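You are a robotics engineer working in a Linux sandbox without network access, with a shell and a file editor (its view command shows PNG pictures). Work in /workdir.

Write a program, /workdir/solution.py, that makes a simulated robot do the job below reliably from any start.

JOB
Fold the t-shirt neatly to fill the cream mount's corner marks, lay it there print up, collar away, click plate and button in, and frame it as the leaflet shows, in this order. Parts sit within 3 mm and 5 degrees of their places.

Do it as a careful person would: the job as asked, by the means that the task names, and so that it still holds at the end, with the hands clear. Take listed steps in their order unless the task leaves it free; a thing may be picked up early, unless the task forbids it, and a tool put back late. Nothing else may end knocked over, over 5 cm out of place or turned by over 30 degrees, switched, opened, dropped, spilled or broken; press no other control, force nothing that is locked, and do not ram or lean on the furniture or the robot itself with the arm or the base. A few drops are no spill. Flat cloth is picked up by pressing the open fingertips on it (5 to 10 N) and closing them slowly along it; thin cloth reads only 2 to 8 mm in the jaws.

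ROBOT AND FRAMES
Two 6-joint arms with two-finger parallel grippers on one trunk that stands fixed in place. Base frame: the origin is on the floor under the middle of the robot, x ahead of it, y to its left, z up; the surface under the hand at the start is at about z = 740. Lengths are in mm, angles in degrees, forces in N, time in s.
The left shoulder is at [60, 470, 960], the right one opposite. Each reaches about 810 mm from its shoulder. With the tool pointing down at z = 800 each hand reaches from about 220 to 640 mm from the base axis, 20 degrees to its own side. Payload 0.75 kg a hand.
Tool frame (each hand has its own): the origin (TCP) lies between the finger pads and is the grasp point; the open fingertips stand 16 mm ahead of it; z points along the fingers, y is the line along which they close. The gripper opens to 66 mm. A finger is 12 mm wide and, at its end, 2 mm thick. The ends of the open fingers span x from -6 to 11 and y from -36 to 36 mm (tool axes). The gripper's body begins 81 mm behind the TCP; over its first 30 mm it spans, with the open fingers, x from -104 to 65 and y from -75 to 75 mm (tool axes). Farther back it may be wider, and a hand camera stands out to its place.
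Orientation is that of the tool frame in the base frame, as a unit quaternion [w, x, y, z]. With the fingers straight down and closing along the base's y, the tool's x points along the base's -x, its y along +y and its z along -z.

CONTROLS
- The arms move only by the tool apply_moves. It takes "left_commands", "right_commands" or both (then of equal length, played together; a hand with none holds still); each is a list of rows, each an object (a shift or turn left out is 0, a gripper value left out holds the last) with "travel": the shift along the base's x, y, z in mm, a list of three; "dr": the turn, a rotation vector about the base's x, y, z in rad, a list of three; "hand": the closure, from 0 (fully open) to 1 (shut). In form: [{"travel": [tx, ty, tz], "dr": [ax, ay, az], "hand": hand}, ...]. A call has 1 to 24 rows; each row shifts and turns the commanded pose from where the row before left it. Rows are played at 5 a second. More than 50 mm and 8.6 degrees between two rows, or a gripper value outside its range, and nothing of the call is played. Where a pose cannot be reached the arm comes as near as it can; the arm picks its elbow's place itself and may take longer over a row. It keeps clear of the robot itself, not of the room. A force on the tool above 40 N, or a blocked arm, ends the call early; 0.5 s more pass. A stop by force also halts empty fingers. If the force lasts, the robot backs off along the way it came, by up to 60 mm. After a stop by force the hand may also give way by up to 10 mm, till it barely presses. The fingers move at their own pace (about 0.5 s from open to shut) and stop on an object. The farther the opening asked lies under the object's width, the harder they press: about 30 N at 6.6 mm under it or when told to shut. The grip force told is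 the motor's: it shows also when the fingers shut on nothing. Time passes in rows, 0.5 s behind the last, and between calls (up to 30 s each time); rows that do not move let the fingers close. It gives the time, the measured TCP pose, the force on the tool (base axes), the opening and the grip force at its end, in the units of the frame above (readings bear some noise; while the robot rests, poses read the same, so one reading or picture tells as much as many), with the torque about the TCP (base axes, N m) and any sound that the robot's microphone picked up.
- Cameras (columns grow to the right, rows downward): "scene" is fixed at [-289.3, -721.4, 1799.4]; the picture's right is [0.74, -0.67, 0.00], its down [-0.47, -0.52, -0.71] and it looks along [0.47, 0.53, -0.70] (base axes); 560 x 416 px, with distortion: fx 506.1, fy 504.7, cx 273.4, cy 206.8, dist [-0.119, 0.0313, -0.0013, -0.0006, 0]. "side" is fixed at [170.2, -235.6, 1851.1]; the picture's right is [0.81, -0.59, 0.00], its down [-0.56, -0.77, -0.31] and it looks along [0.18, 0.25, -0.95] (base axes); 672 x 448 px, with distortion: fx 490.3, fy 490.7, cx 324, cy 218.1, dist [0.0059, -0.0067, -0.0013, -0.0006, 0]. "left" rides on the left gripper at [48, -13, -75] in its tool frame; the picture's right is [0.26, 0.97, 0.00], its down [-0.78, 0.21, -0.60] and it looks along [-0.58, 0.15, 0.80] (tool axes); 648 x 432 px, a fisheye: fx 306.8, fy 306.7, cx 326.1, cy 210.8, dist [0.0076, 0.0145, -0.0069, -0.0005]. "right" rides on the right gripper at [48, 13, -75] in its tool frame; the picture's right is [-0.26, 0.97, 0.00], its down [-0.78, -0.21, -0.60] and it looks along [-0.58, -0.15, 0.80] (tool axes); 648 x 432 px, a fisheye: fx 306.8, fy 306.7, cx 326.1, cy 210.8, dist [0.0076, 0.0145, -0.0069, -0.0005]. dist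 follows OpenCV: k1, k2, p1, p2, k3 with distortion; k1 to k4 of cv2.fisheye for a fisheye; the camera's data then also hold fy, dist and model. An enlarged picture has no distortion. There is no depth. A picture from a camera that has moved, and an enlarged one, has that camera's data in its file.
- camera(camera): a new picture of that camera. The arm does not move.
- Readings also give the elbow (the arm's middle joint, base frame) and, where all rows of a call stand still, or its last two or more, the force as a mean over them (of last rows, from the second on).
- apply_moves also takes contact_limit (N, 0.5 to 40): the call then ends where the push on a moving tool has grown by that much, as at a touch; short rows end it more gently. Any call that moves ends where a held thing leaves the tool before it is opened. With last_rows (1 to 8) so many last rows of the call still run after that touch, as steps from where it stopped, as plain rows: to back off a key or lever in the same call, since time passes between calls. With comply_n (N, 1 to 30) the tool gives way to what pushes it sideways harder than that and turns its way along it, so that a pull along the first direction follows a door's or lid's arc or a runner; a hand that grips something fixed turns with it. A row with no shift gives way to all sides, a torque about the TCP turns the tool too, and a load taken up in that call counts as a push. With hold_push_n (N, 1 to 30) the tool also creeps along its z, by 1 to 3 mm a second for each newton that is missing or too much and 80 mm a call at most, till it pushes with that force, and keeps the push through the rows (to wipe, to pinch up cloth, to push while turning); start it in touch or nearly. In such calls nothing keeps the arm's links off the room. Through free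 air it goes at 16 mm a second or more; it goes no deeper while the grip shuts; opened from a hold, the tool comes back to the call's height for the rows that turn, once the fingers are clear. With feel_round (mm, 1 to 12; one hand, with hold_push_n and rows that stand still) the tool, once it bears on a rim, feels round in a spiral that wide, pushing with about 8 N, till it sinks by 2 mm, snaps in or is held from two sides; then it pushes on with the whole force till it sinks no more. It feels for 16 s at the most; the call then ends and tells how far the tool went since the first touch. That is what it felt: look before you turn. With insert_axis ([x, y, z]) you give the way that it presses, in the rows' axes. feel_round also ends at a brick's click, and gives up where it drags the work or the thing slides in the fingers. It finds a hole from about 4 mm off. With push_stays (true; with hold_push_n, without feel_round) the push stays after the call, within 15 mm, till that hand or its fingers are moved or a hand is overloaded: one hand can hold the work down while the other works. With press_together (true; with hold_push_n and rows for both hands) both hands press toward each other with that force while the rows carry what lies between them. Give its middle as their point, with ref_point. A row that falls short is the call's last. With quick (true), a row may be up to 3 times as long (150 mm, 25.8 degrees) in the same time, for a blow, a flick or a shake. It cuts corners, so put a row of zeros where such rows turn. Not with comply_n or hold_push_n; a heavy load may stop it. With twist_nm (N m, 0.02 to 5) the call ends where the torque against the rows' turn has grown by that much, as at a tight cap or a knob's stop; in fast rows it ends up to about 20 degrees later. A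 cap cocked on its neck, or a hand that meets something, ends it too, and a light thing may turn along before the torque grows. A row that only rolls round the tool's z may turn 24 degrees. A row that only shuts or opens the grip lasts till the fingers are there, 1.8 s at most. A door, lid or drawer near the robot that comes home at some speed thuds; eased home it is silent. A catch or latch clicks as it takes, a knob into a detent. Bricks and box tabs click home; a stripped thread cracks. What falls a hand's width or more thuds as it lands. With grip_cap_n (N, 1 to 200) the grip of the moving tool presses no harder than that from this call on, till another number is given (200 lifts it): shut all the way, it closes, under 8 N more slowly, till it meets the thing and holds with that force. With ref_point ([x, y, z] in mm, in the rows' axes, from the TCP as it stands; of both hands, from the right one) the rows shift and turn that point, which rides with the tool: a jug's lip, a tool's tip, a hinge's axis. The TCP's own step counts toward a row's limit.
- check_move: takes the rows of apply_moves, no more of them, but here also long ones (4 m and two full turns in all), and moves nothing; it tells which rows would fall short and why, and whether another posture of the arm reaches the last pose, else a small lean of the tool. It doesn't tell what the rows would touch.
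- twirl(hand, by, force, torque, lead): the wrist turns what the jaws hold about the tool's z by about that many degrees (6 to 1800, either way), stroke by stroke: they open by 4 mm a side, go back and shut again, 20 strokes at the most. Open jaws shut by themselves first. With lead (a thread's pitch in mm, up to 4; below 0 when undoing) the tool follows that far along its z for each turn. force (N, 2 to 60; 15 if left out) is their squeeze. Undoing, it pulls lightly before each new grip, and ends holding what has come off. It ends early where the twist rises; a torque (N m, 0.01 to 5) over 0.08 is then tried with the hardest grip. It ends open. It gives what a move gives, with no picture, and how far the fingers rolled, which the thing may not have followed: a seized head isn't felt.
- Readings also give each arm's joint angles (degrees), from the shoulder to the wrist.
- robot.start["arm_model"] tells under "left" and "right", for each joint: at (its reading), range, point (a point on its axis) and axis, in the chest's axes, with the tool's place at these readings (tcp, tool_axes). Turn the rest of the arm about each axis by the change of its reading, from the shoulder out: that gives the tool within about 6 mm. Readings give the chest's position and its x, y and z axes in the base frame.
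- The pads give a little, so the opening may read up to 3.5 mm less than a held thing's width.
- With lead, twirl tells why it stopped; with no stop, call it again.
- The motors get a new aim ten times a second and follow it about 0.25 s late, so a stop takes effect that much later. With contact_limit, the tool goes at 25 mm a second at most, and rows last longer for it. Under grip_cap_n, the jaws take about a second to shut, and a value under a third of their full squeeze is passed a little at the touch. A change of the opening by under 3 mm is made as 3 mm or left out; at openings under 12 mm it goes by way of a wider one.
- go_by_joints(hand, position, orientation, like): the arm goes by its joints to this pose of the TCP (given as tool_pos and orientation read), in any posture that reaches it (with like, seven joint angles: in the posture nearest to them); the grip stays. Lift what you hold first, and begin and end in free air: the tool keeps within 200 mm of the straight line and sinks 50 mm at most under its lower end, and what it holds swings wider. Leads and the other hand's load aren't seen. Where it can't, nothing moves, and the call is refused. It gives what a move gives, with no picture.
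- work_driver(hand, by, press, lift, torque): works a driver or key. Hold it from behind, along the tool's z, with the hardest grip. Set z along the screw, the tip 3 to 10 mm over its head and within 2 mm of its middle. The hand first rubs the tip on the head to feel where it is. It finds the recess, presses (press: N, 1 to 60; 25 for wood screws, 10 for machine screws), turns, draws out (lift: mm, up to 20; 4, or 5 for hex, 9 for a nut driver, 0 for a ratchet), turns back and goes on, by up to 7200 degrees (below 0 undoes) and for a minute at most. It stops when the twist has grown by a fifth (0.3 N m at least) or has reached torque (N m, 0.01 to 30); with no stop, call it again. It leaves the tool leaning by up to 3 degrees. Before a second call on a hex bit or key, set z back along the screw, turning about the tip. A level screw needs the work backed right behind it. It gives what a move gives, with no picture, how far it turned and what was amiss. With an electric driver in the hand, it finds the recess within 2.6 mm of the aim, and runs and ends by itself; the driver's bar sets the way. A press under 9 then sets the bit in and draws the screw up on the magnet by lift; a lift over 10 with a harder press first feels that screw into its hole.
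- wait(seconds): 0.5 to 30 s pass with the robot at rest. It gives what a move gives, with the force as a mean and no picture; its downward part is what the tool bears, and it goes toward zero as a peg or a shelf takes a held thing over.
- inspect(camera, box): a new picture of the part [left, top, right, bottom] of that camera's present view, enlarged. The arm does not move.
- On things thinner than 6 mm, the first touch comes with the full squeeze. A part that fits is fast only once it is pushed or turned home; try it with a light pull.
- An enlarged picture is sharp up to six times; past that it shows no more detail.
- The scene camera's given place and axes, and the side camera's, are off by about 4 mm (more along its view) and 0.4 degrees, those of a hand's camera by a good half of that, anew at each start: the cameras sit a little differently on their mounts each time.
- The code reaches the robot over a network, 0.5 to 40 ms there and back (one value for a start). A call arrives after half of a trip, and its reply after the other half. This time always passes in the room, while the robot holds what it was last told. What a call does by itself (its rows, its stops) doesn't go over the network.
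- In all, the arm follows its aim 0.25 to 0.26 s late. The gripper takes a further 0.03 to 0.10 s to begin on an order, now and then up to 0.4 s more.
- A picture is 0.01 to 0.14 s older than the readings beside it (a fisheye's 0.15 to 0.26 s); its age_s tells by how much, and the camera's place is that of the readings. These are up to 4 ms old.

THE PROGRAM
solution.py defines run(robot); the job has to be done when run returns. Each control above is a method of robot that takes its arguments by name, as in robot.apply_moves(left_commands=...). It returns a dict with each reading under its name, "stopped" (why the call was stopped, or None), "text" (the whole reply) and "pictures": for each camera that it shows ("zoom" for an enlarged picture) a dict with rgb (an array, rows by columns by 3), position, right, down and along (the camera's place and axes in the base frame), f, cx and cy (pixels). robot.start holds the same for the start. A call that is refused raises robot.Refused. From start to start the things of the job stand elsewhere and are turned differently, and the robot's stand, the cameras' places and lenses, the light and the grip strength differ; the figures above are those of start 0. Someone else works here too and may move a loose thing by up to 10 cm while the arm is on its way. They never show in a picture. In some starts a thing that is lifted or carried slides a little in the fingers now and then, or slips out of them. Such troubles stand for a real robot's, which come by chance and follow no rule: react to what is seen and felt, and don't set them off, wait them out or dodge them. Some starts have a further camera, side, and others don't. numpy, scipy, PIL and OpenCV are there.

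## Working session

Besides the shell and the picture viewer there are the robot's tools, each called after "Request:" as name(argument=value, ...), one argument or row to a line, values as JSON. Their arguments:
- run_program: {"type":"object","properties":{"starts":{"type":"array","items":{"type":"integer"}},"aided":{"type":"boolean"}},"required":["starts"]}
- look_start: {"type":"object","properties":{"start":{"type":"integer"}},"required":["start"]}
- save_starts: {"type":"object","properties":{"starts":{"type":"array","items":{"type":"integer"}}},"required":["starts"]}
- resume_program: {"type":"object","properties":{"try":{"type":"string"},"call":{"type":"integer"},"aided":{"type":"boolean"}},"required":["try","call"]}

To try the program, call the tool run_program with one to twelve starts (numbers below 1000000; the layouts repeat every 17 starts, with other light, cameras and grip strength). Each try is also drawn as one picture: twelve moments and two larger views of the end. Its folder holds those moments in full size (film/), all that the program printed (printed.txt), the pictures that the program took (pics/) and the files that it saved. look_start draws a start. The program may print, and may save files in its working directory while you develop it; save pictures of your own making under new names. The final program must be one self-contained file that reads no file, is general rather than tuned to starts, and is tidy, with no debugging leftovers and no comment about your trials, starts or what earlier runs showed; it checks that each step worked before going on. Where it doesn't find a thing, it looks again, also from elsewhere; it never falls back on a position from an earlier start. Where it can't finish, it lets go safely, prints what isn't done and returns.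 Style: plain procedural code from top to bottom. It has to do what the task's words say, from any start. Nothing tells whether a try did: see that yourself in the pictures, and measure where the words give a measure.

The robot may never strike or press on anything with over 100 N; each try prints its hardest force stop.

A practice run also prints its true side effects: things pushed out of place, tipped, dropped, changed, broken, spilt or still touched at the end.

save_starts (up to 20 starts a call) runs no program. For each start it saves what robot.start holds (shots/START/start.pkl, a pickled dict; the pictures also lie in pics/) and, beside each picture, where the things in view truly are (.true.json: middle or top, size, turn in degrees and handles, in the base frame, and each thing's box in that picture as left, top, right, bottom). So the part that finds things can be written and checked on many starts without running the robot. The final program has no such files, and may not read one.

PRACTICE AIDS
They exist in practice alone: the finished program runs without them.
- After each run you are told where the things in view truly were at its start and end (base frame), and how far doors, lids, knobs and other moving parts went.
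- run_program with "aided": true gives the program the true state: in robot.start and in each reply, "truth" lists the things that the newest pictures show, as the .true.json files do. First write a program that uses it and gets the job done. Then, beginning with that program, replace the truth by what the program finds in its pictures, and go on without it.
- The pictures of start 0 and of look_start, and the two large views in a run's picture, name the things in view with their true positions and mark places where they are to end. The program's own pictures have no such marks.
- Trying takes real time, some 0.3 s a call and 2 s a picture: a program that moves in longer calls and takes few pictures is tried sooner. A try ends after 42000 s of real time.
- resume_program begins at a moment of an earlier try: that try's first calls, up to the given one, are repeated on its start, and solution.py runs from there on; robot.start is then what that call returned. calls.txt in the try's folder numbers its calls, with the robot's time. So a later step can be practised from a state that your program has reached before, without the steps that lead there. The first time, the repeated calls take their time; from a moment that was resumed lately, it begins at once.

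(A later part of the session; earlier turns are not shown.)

```bash
cd /workdir; for s in 291 292 301; do tools/g 45 '^(part|held|hole|try|placed|pressed)' $s | cut -c1-90 | sed -E 's/np.float64//g' | tr '\n' '|' | cut -c1-2300; echo; done
```

```text
== 045_start291|part plate [-193.7 122.9 9.1] [-0.3 -0.4] 50.6|held plate [-1.6 0.1 -7. ] [-0.1 0.1 -7.5] [-0.7 0.1 -0.3]|held plate [-0.1 0.1 -7.5] [ 0.3 -0.3 -7.3] [-0.3 0.1 0. ]|part button [-137.1 219.1 9.1] [0. 0.] 47.8|held button [-2.1 0.8 -6.8] [ 0.6 0.1 -6.8] [-0. 0. -0.]|held button [ 0.6 0.1 -6.8] [ 1.4 0.4 -7.4] [-0. 0. -0.]|part plate [-103.9 -244.4 3.7] [35.2 1.1] 90.0|hole [-0.4 -1.6]|try [0. 0.] [ 1.7 -0.6 -0.5] 0|try [1. 0.8] [ 2.1 -0.7 -0.8] 0|try [-0.2 1.3] [-0.7 1.2 -0.8] 0|try [-1.2 0.5] [-0.8 -0.6 -1. ] 0|try [-1. -0.8] [-0. -1.6 -1. ] 0|try [ 0.2 -1.3] [ 0.2 -2.8 -1. ] 0|try [ 1.2 -0.5] [ 1.1 -1.6 -1.1] 0|try [0.7 2.3] [-0.3 1.1 -1.1] 0|try [-1.6 1.8] [-2.5 -0.2 -6.9] 0|placed plate (([-0.1, -1. , 1.1]), 1.9, -90.1)|pressed 17 [1.5 0.1 1.2] 1|placed plate (([-0.5, -1.1, 0.1]), 1.2, -89.8)|part button [ -11.1 -251.9 7.1] [0. 0.] -16.0|part button [ -70.3 -202.7 2.6] [0. 0.] -11.3|held button [ 0.4 0.6 -6.3] [-0.8 0.5 -6.8] [-0. -0. -0.]|held button [-0.8 0.5 -6.8] [ 0.9 0.6 -10.8] [ 0. -0. -0.]|hole [ 1.1 -0.1]|try [0. 0.] [ 1.2 -1.8 -4. ] 1|placed button (([ 4.4, -1.5, -0.3]), 0.0, 12.2)|pressed 17 [ 1.5 -0.5 6.8] 0|pressed 23 [ 2.8 -0.6 7.8] 0|pressed 29 [ 2.2 -0.2 6.5] 0|part button [128.6 -1.7 7.5] [0. 0.] 12.0|held button [-1.2 -0.7 -5.8] [-1.4 -0. -8.4] [-0. -0. 0.]|held button [-1.4 -0. -8.4] [-0.4 0.2 -8.3] [ 0. -0. 0.]|hole [-2.1 -0.7]|try [0. 0.] [-0.6 -1.1 -7.2] 1|placed button (([ 0.4, -2.2, -1.3]), 0.0, 12.2)|pressed 17 [ 2.8 -1. 6.6] 0|pressed 23 [ 2.2 -0. 7.3] 0|pressed 29 [ 1.6 -0.7 6.8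] 0|part button [122.5 -3.7 7.7] [0. 0.] 12.0|held button [-0.6 -1.2 -6.2] [-1.8 -0.1 -8. ] [ 0. -0. 0.]|held button [-1.8 -0.1 -8. ] [-1.1 -0.1 -9.4] [-0. 0. 0.]|hole [ 0.6 -0.6]|try [0. 0.] [-3.1 0.3 -5.9] 1|placed button (([ 0.6, 0.4, -1. ]), 0.0, 12.2)|pressed 17 [2.9 0.3 6.2] 0|pressed 23 [ 2.7 -0.6 6.5] 0|pressed 29 [0.4 1.2 1. ] 0|part button [125.5 -1. 7.9] [0. 0.] 12.0|held button [-0.8 1. -6.6] [-2.4 0.3 -7.9] [-0. -0. -0.]|held button [-2.4 0.3 -7.9] [-1.7 0.2 -9.1] [0. 0. 0.]|hole [ 1.1 -0. ]|try [0. 0.] [-1.1 -2.1 -6.6] 1|placed button (([ 2.4, -1.8, -0.4]), 0.0, 12.2)|pressed 17 [ 1.8 -1.8 0.5] 0|pressed 23 [1.3 0.3 1.3] 0|pressed 29 [-1.5 2. 0.3] 0|Not done: click the button in, set the frame (the button did not click in).|

== 045_start292|part plate [-62.6 115.9 7.6] [0.4 1. ] 90.3|held plate [-0.8 0. -6.3] [-2.3 0.3 -6.5] [0.3 0.7 0.2]|held plate [-2.3 0.3 -6.5] [-2.2 0.8 -6.2] [ 0.1 -0.1 0.3]|part plate [-102.4 -245.9 5.2] [35.8 -0.3] 89.8|held plate [-0. -1.2 -6.8] [-1.4 -0.6 -7. ] [-3.2 -1.1 -0.3]|hole [ 0.3 -1.1]|try [0. 0.] [-0.1 -0.5 -6. ] 0|placed plate (([ 0.6, -1.6, -0.1]), 2.0, -89.4)|pressed 17 [-0.6 -1.2 -0.4] 1|placed plate (([ 0.3, -1.7, -1. ]), 2.0, -89.3)|part button [-184.9 -138.6 7.4] [0. 0.] 31.7|held button [ 0.4 1.1 -6.5] [-0.4 0.3 -7.5] [ 0. -0. 0.]|held button [-0.4 0.3 -7.5] [ 0.1 0.2 -7.3] [ 0. -0. -0.]|hole [ 0.2 -0.9]|try [0. 0.] [ 1.2 1. -1.2] 1|try [1. 0.8] [ 2.4 2.7 -0.8] 1|try [-0.2 1.3] [ 1. 2.3 -0.6] 1|try [-1.2 0.5] [ 1.6 1.8 -0.6] 1|try [-1. -0.8] [ 1.4 -0.2 -0.6] 1|try [ 0.2 -1.3] [ 0.8 -2.2 -0.5] 1|try [ 1.2 -0.5] [ 3.5 0.3 -0.8] 1|try [0.7 2.3] [ 1.4 2.5 -0.7] 1|try [-1.6 1.8] [-2.7 3.7 -0.5] 1|try [-2.3 -0.5] [-2. -1.1 -3.3] 1|placed button (([ 1.7, -0.2, -1.6]), 0.0, 27.5)|pressed 17 [0.5 0.6 1.3] 1|placed button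 (([ 2.3, 0.2, -4.8]), 0.0, 27.5)|Done.|

== 045_start301|part plate [ 86.3 136.4 10.4] [-1.2 -0.4] 1.7|held plate [ 0.5 2.4 -6.9] [ 0.6 1.3 -3.7] [ 7.2 0.3 -0.7]|held plate [ 0.6 1.3 -3.7] [ 1.2 1.4 -4.1] [ 7. 0.4 -0.7]|part plate [-105.8 -245.2 7.6] [ 1.2 -1.3] 89.4|held plate [-0.2 1.3 -6.6] [-0.6 0.7 -6.6] [-0.7 0.5 -0.3]|held plate [-0.6 0.7 -6.6] [-0.9 0.9 -6.8] [-0.1 0.1 -0.1]|hole [ 1.6 -2.9]|try [0. 0.] [ 1.8 2.7 -1.3] 0|try [1. 0.8] [ 0.4 1.4 -1.3] 0|try [-0.2 1.3] [-0.1 2.4 -1.4] 0|try [-1.2 0.5] [-0.4 1.6 -1.4] 0|try [-1. -0.8] [-0.5 1.4 -1.6] 0|try [ 0.2 -1.3] [ 0.3 0.3 -3.6] 0|placed plate (([ 1.2, -3.6, -0.8]), 1.6, -89.7)|pressed 17 [-0.8 -0.8 -0.7] 1|placed plate (([ 1.3, -3.1, -1.9]), 1.8, -89.7)|part button [-157.3 -130.8 8.8] [0. 0.] 30.7|held button [-2.4 0.2 -6.1] [-1.3 1.2 -6.1] [0. 0. 0.]|held button [-1.3 1.2 -6.1] [-0.1 2. -9.6] [-0. 0. -0.]|hole [0.3 0.4]|try [0. 0.] [2.7 2. 2.7] 1|try [1. 0.8] [2.4 1.7 2.6] 1|try [-0.2 1.3] [2.3 2. 1.2] 1|try [-1.2 0.5] [-3.5 0.3 -6.6] 1|part button [-105.8 108.2 1. ] [0. 0.] 52.5|held button [-1.8 -0.2 -0.3] [-1.6 1.6 -6.9] [-0. -0. -0.]|held button [-1.6 1.6 -6.9] [ 1.5 2.2 -11.2] [-0. -0. -0.]|hole [-0. 0.]|try [0. 0.] [3.3 3.1 1.3] 1|Not done: click the button in, set the frame (the button did not click in).|
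```

```bash
cd /workdir; tools/g 45 '^(part|held|hole|placed|pressed|UNREA)' 302 | cut -c1-110 | sed -E 's/np.float64//g' | awk '/UNREA/{if(u++>2)next}{print}' | head -32; tools/g 45 '^(frame|air|down|sits)' 302 | sed -E 's/np.float64//g'| head -12; tools/g 45 '^(frame|air|down|sits)' 292| sed -E 's/np.float64//g'; tools/g 45 '^(part|held|frame)' 297; tools/g 45 '^(part|held|frame)' 294
```

```text
== 045_start302
part plate [-96.1 112.4 6.2] [-1.6 -0.8] -10.9
held plate [-1.5 -0.1 -7. ] [ 1.7 0.2 -8.6] [-2.8 1.8 0.2]
held plate [ 1.7 0.2 -8.6] [ 1.7 -0.3 -7.6] [-0.7 -1.1 0.2]
part button [-154.9 222.8 7.6] [0. 0.] 58.6
held button [-1. 0.8 -6.2] [-1.6 0.3 -7.4] [-0. -0. -0.]
held button [-1.6 0.3 -7.4] [-0.8 0.7 -7.1] [-0. 0. -0.]
part plate [-118.5 -245. 4.9] [-35.2 0.1] -90.0
UNREACHABLE right 2 [ 324. -540.5 796.5] [-21.1 -1.1 153.2 49. 10.4 21.8 272.4]
UNREACHABLE right 0 [ 333.6 -541.3 763.9] [-23.1 10.7 156.6 143. 18.8 -74.8 225.2]
UNREACHABLE right 0 [ 337.6 -541.3 756.9] [-22.6 13.2 155.8 146.3 20.1 -77.9 215.4]
held plate [ 1.9 -2.4 -5.3] [ 2.1 -0.2 -4. ] [ 0.8 -1.2 -0.1]
held plate [ 2.1 -0.2 -4. ] [ 1.8 -0.2 -3.9] [ 0.2 -0. -0.1]
hole None
placed plate (([-12.6, -6.2, 3. ]), 37.9, -88.1)
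part plate [-132.1 -4.3 12.6] [-35.2 -2.1] -88.2
hole [-1. 0.5]
held plate [ 0.3 1.4 -5.7] [-0. -0.1 -7. ] [-1.1 -0.6 -0.2]
part plate [-117.7 -248. 4.8] [-35.2 0.3] -90.0
held plate [-0.5 -0.9 -5.5] [ 0.6 -0.5 -4.2] [-4.1 -0.6 -0. ]
held plate [ 0.6 -0.5 -4.2] [ 0.7 -0.1 -4.7] [-5.1 0.6 -0.1]
hole None
placed plate (([-0.7, -1.6, -1.2]), 2.3, -89.9)
pressed 17 [ 1.4 0.7 -0.9] 1
placed plate (([-0.9, -1.3, -1.1]), 0.9, -89.9)
part button [ -9.2 -250.4 7. ] [0. 0.] -10.9
held button [ 0.7 1.2 -5.8] [-2.3 0.5 -4.9] [-0. 0. 0.]
held button [-2.3 0.5 -4.9] [-2.8 0.7 -4.3] [-0. 0. -0.]
hole None
held button [-2.3 0.5 -4.9] [-1.3 0.7 -7.9] [0. 0. 0.]
part button [ -14.1 -251.8 1.8] [0. 0.] -11.0
held button [-1.9 0.7 -6.8] [ 1.1 1.1 -13.1] [-0. 0. 0.]
== 045_start302
frame left [458.9 263.8 788. ] 2.9 0.0
sits [-30.7 628.9 39. ] 0.0 0.4
frame left [426.2 334.5 788. ] 0.4 0.0
sits [-12.3 297.6 39. ] 0.0 -0.3
frame right [444.2 1.8 788. ] -0.4 0.0
air 50 (([-3. , -1.5, 87.6]), ([-2.6, -1.6, -0.8]), ([-0.4, -0.6, 0.3]))
air 30 (([ 0.6, 0.1, 68.5]), ([0.3, 0.3, 0.2]), ([-0.2, 0.1, -0.3]))
air 16 (([-1. , -1.4, 54.8]), ([-0.6, -0.7, -0.1]), ([0.4, 0.1, 0.4]))
down [ 0.4 -2.8 42.9] [ 0.1 -0.2 -0.2]
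down [ 2.3 -3.4 40. ] [-0.1 -0.2 -0.5]
sits [ 0.1 -2.1 44.6] 2.4 -0.0
== 045_start292
sits [ 80.6 602.4 39. ] 0.0 86.0
frame left [542. 403.2 788. ] 86.0 0.0
sits [-11.3 240.1 39. ] 0.0 -0.5
frame right [450. 42.9 788. ] -0.5 0.0
air 50 (([-1.5, -2.3, 87.1]), ([-1.5, -2.4, -1.3]), ([-0.9, -0.5, -0.1]))
air 30 (([ 0.4, -0.2, 67.7]), ([-0.1, -0.1, 0.2]), ([ 0.1, -0. , -0. ]))
air 16 (([-0.9, -1.1, 53.4]), ([-0.3, 0.4, 0.4]), ([-0.5, -0.2, 0.1]))
down [ 0.4 -1.3 41.3] [-0. -0.1 -0.1]
sits [ 1. -0.3 42.1] 0.1 -0.1
Done.
== 045_start297
frame left [429.5 134.7 788. ] 10.6 0.0
part button [-140.5 381.7 9.6] [0. 0.] 53.5
part button [-165.4 385.5 9.3] [0. 0.] 57.8
part button [-161.3 389. 8.1] [0. 0.] 56.2
part button [-151.9 390.1 5.2] [0. 0.] 55.2
Not done: fold the shirt, lay it on the mount, click the plate in, click the button in, set the frame (the button could not be put aside).
== 045_start294
frame left [452.9 291.7 788. ] -84.9 0.0
part button [-145.9 -29.6 5.1] [-27.5 -1.7] 3.5
held button [ 1.3 0.3 -6. ] [ 0.8 0.4 -10.3] [-0. -0. -0.]
held button [ 0.8 0.4 -10.3] [ 2.1 0.6 -13.3] [ 0. 0. -0.]
part plate [-44.3 149.1 4.8] [34.4 -7.9] -103.0
part plate [-44.5 150.5 5. ] [34.4 -7.8] -103.0
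held plate [-0. -0.7 -5.7] [-0.7 -0.4 -5.2] [-6.5 -1.3 -0.4]
held plate [-0.7 -0.4 -5.2] [-0.4 -0.5 -4.5] [-6.7 0. -0.6]
Not done: fold the shirt, lay it on the mount, click the plate in, click the button in, set the frame (the hem could not be taken).
```

```bash
cd /workdir; tools/v 45 sightpart,sightheld 10 180 302,297,294
```

```text
(no output)
```

View /tmp/m.png

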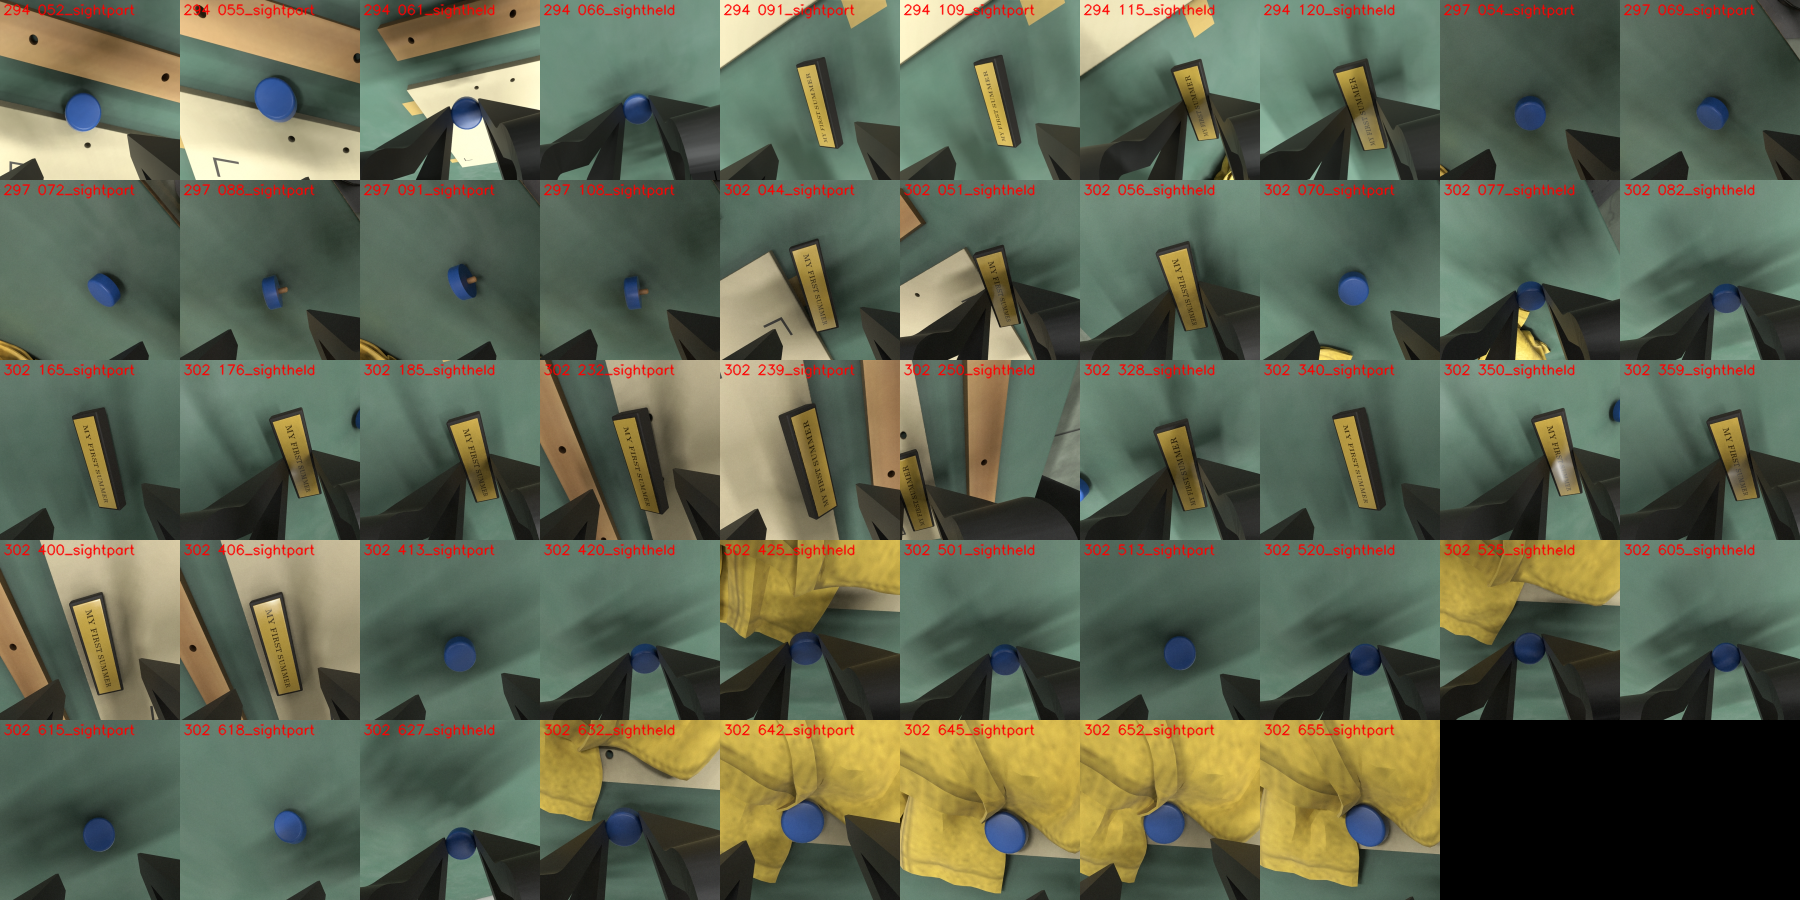

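```bash
cd /workdir; ls; ls dev tools; wc -l dev/*.py; cat /tmp/e.py; cat dev/base.py
```

```text
__pycache__
dev
old
pics
runs
shots
solution.py
start0
tools
dev:
an.py
base.py
devtools.py
e034.txt
geo.py
p_1vision.py
p_2calib.py
p_3things.py
p_4parts.py
p_5frame.py
p_6shirt.py
p_7fold.py
p_8run.py

tools:
__pycache__
b
g
l
mont.py
o
rep.py
v
   58 dev/an.py
  270 dev/base.py
  111 dev/devtools.py
   18 dev/geo.py
  158 dev/p_1vision.py
  184 dev/p_2calib.py
  139 dev/p_3things.py
  254 dev/p_4parts.py
  113 dev/p_5frame.py
  129 dev/p_6shirt.py
  258 dev/p_7fold.py
   30 dev/p_8run.py
 1722 total
job = run
def run(r):
    global V, begin
    dev_begin(r); i=[0,1,2,3,4,5,8,9,12,13,14,15].index(start_no()%17)
    V=dict(scoops=[(8,14,766,38),(12,16,761,42),(14,20,757,44)],open=24,two=i%4!=2,sleeve=[240,225][i%2],ahead=[6,0][i//2%2],back=[0,4][i//2%2],fold=72,land_z=18,arc=.36,
       s=314,inset=9,shoulder=[26,20][i//3%2],land=345,taut=[3,9][i%2],low=22,yaw=[90,140,115][i%3],apart=29,height=125,tow=32,bend=70,trail=100,nudge=[2,5][i%2],nudge_yaw=[0,90][i//2%2])
    V['in']=[22,16][i%2]
    say(V)
    begin=lambda g: None
    main(r,lambda: job(robot)); done()
"""Folds the t-shirt onto the mount, clicks plate and button in and sets the frame round it."""
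import re
from types import SimpleNamespace

import cv2
import numpy as np
from scipy.optimize import least_squares
from scipy.spatial import cKDTree
from scipy.spatial.transform import Rotation

HANDS = ('left', 'right')
SIDE = {'left': 1, 'right': -1}
UP = np.array([0.0, 0.0, 1.0])
TABLE = 740.0
BOARD = TABLE + 9
TIP = 16.0
UPPER_ARM, FOREARM, WRIST, ELBOW_SET = 305.9, 300.0, 199.8, 11.3
STIFFNESS = 1000 * np.array([230, 230, 200, 80, 80, 80])

robot = None
S = SimpleNamespace()


class Stuck(Exception):
    """A step of the job could not be done."""


# ---------------------------------------------------------------- geometry

def vec(*a):
    return np.array(a, float)


def norm(v):
    return float(np.linalg.norm(v))


def unit(v):
    return np.asarray(v, float) / max(norm(v), 1e-9)


def turn(rotation_vector):
    return Rotation.from_rotvec(rotation_vector).as_matrix()


def rotvec(R):
    return Rotation.from_matrix(R).as_rotvec()


def about_up(angle):
    return turn(UP * np.radians(angle))


def heading(angle):
    return about_up(angle)[:, 0]


def angle_of(v):
    return float(np.degrees(np.arctan2(v[1], v[0])))


def nearest(angle, to, period=180):
    return to + (angle - to + period / 2) % period - period / 2


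def level(p, z=TABLE):
    return vec(p[0], p[1], z)


def attitude(yaw=0.0, lean=(0.0, 0.0)):
    """Fingers down, turned by yaw from closing along y, tips leaning toward lean (degrees, in x and y)."""
    return turn(np.radians([lean[1], -lean[0], 0.0])) @ about_up(yaw) @ np.diag([-1.0, 1.0, -1.0])


# ---------------------------------------------------------------- the arms

def shoulder(hand):
    return vec(60, 470 * SIDE[hand], 960)


def bearing(hand, p):
    return angle_of(np.asarray(p, float) - shoulder(hand))


def posture(hand, p, R):
    """Elbow and wrist for a tool pose, and by how much the arm could stretch farther."""
    wrist = p - WRIST * R[:, 2]
    w = wrist - shoulder(hand)
    d = norm(w)
    spread = np.arccos(np.clip((UPPER_ARM ** 2 + d * d - FOREARM ** 2) / (2 * UPPER_ARM * d), -1, 1))
    tilt = np.arctan2(norm(w[:2]), w[2]) - spread
    elbow = shoulder(hand) + UPPER_ARM * (np.sin(tilt) * heading(angle_of(w)) + np.cos(tilt) * UP)
    return elbow, wrist, min(UPPER_ARM + FOREARM - 4 - d, 4 * (67 + ELBOW_SET - np.degrees(tilt)))


def arm_effects(hand, p, R, point):
    """Shift of a point on the tool and turn of the tool, for a radian of each joint and a mm of the arm's foot."""
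    elbow, wrist, _ = posture(hand, p, R)
    across, forearm = heading(bearing(hand, wrist) + 90), unit(wrist - elbow)
    axes = [(shoulder(hand), UP), (shoulder(hand), across), (elbow, across), (wrist, forearm),
            (wrist, unit(np.cross(forearm, R[:, 2]))), (wrist, R[:, 2])]
    return np.c_[np.transpose([np.r_[np.cross(axis, point - origin), axis] for origin, axis in axes]), np.eye(6, 3)]


def offset_pose(hand, p, R, sign):
    """From a pose as read to the true one (sign 1) or back (sign -1)."""
    x = sign * arm_effects(hand, p, R, p) @ S.arm_error[hand]
    return p + x[:3], turn(x[3:]) @ R


def read_pose(hand):
    w, x, y, z = S.now[hand + '_orientation']
    return vec(*S.now[hand + '_tool_pos']), Rotation.from_quat([x, y, z, w]).as_matrix()


def pose(hand):
    """True place of the fingertips' middle, and attitude."""
    p, R = offset_pose(hand, *read_pose(hand), 1)
    return p + TIP * R[:, 2], R


def tip_of(hand):
    return pose(hand)[0]


def aim_of(hand):
    return S.aim[hand][0]


def force(hand):
    return vec(*S.now[hand + '_contact_force'])


def gap(hand):
    return S.now[hand + '_finger_gap']


def note(reply):
    S.now.update({k: v for k, v in reply.items() if k != 'pictures'})
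    S.clicks += bool(re.search(r'heard.*(snap|click)', reply['text']))
    return reply


def command_for(hand, p, R, push):
    """The pose to command so that the arm comes to read p, R while its fingertips push down with a force.

    It leads by the joints' sag, by their friction and by how far they yield to that force.
    """
    J = arm_effects(hand, p, R, p)[:, :6]
    before, Q = S.reading[hand]
    weights = np.repeat([1, 200], 3)
    turned = np.linalg.lstsq(J * weights[:, None], np.r_[p - before, rotvec(R @ Q.T)] * weights, rcond=0.02)[0]
    S.sense[hand], S.reading[hand] = np.clip(S.sense[hand] + np.degrees(turned) / 0.12, -1, 1), (p, R)
    elbow, wrist, _ = posture(hand, p, R)
    reach, forearm = norm((wrist - shoulder(hand))[:2]), norm((wrist - elbow)[:2])
    sag, play = vec(0, -0.0024 * reach, -0.002 * forearm, 0, 0, 0), vec(0.28, 0.0013 * reach, 0.0019 * forearm, 0.06, 0.12, 0.28)
    yielded = -push * arm_effects(hand, p, R, p + TIP * R[:, 2])[2, :6] / STIFFNESS
    lead = J @ (np.radians(sag + play * S.sense[hand]) + yielded)
    return p + lead[:3], turn(lead[3:]) @ R


def take_stand(hand, keep_aim=False):
    """Reckons the next rows from where the hand has got to."""
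    if not keep_aim:
        S.aim[hand], S.push[hand] = pose(hand), 0.0
    S.reading[hand] = read_pose(hand)
    S.sent[hand] = command_for(hand, *read_pose(hand), S.push[hand])


def begin(given):
    global robot
    robot = given
    S.now, S.reading, S.sent, S.aim, S.opening, S.push = {}, {}, {}, {}, {}, {}
    S.sense = {h: np.zeros(6) for h in HANDS}
    S.arm_error = {h: np.zeros(9) for h in HANDS}
    S.lens_error = {name: np.zeros(6) for name in robot.start['pictures']}
    S.cameras = {name: {**c, 'rgb': None, 'size': c['rgb'].shape[1::-1]} for name, c in robot.start['pictures'].items()}
    S.clicks = 0
    note(robot.start)
    for h in HANDS:
        take_stand(h)
        S.opening[h] = min(gap(h), 66.0)


def spare_reach(hand, tip, R):
    return posture(hand, tip - TIP * R[:, 2], R)[2]


def within_reach(hand, tip, R):
    """The attitude, leant outward as little as the reach to this point asks for."""
    axis, leant = heading(bearing(hand, tip) - 90), []
    for angle in range(55):
        leant.append(turn(np.radians(angle) * axis) @ R)
        if spare_reach(hand, tip, leant[-1]) > 8:
            return leant[-1]
    return max(leant, key=lambda each: spare_reach(hand, tip, each))


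def way(tip=None, R=None, opening=None, push=0.0, speed=240.0, rows=1):
    """A waypoint of the fingertips; place, attitude and opening stay as they are if left out."""
    return SimpleNamespace(state=(tip, R, opening, push), speed=speed, rows=rows)


def plan(legs):
    """Poses, openings and pushes, row by row, for legs that each give a waypoint by hand. The hands keep in step."""
    hands = [h for h in HANDS if any(h in leg for leg in legs)]
    at = {h: (*S.aim[h], S.opening[h], S.push[h]) for h in hands}
    steps = []
    for leg in legs:
        to, n = dict(at), 1
        for h, w in leg.items():
            to[h] = tuple(old if new is None else new for old, new in zip(at[h], w.state))
            angle = np.degrees(norm(rotvec(to[h][1] @ at[h][1].T)))
            n = max(n, w.rows, int(np.ceil(norm(to[h][0] - at[h][0]) * 5 / w.speed - 1e-6)), int(np.ceil(angle / 8)))
        for s in np.arange(1, n + 1) / n:
            step = {}
            for h in hands:
                tip, opening, push = (at[h][i] + s * (to[h][i] - at[h][i]) for i in (0, 2, 3))
                step[h] = (tip, within_reach(h, tip, turn(s * rotvec(to[h][1] @ at[h][1].T)) @ at[h][1]), opening, push)
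            steps.append(step)
        at = to
    return steps


def rows_for(step):
    """Command rows by hand that lead to one planned step, each within a row's limits."""
    moves = {}
    for h, (tip, R, opening, push) in step.items():
        p, Q = command_for(h, *offset_pose(h, tip - TIP * R[:, 2], R, -1), push)
        moves[h] = (p - S.sent[h][0], rotvec(Q @ S.sent[h][1].T), 1 - float(np.clip(opening, 0, 66)) / 66)
        S.sent[h], S.aim[h], S.opening[h], S.push[h] = (p, Q), (tip, R), opening, push
    n = 1 + int(max(max(norm(shift) / 49.9, np.degrees(norm(spin)) / 8.55) for shift, spin, _ in moves.values()))
    return n * [{h: {'travel': (shift / n).tolist(), 'dr': (spin / n).tolist(), 'hand': closure}
                 for h, (shift, spin, closure) in moves.items()}]


def move(legs, **options):
    """Plays the legs, going on past any step that falls short. False if the robot was stopped."""
    steps = plan(legs)
    hands = list(steps[0])
    while steps:
        rows = [(index, row) for index, step in enumerate(steps) for row in rows_for(step)]
        for played in (rows[first:first + 24] for first in range(0, len(rows), 24)):
            reply = note(robot.apply_moves(**{h + '_commands': [row[h] for _, row in played] for h in hands}, **options))
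            short = re.search(r'out of reach.*?row (\d+)', reply['text'])
            if short or reply['stopped']:
                break
        for h in hands:
            take_stand(h, keep_aim=not reply['stopped'])
        if reply['stopped']:
            return False
        steps = steps[played[int(short[1]) - 1 if short else -1][0] + 1:]
    return True


def go(hand, *ways, **options):
    return move([{hand: w} for w in ways], **options)


def go_both(*pairs, **options):
    return move([dict(zip(HANDS, pair)) for pair in pairs], **options)


def settle(*hands, within=1.5, degrees=1.0, rounds=3):
    """Goes on toward their aims till the hands rest there."""
    for _ in range(rounds):
        off = [h for h in hands if norm((aim_of(h) - tip_of(h)) * (1, 1, 0.6)) > within
               or np.degrees(norm(rotvec(S.aim[h][1] @ pose(h)[1].T))) > degrees]
        if not off or not move([{h: way() for h in off}]):
            break
```

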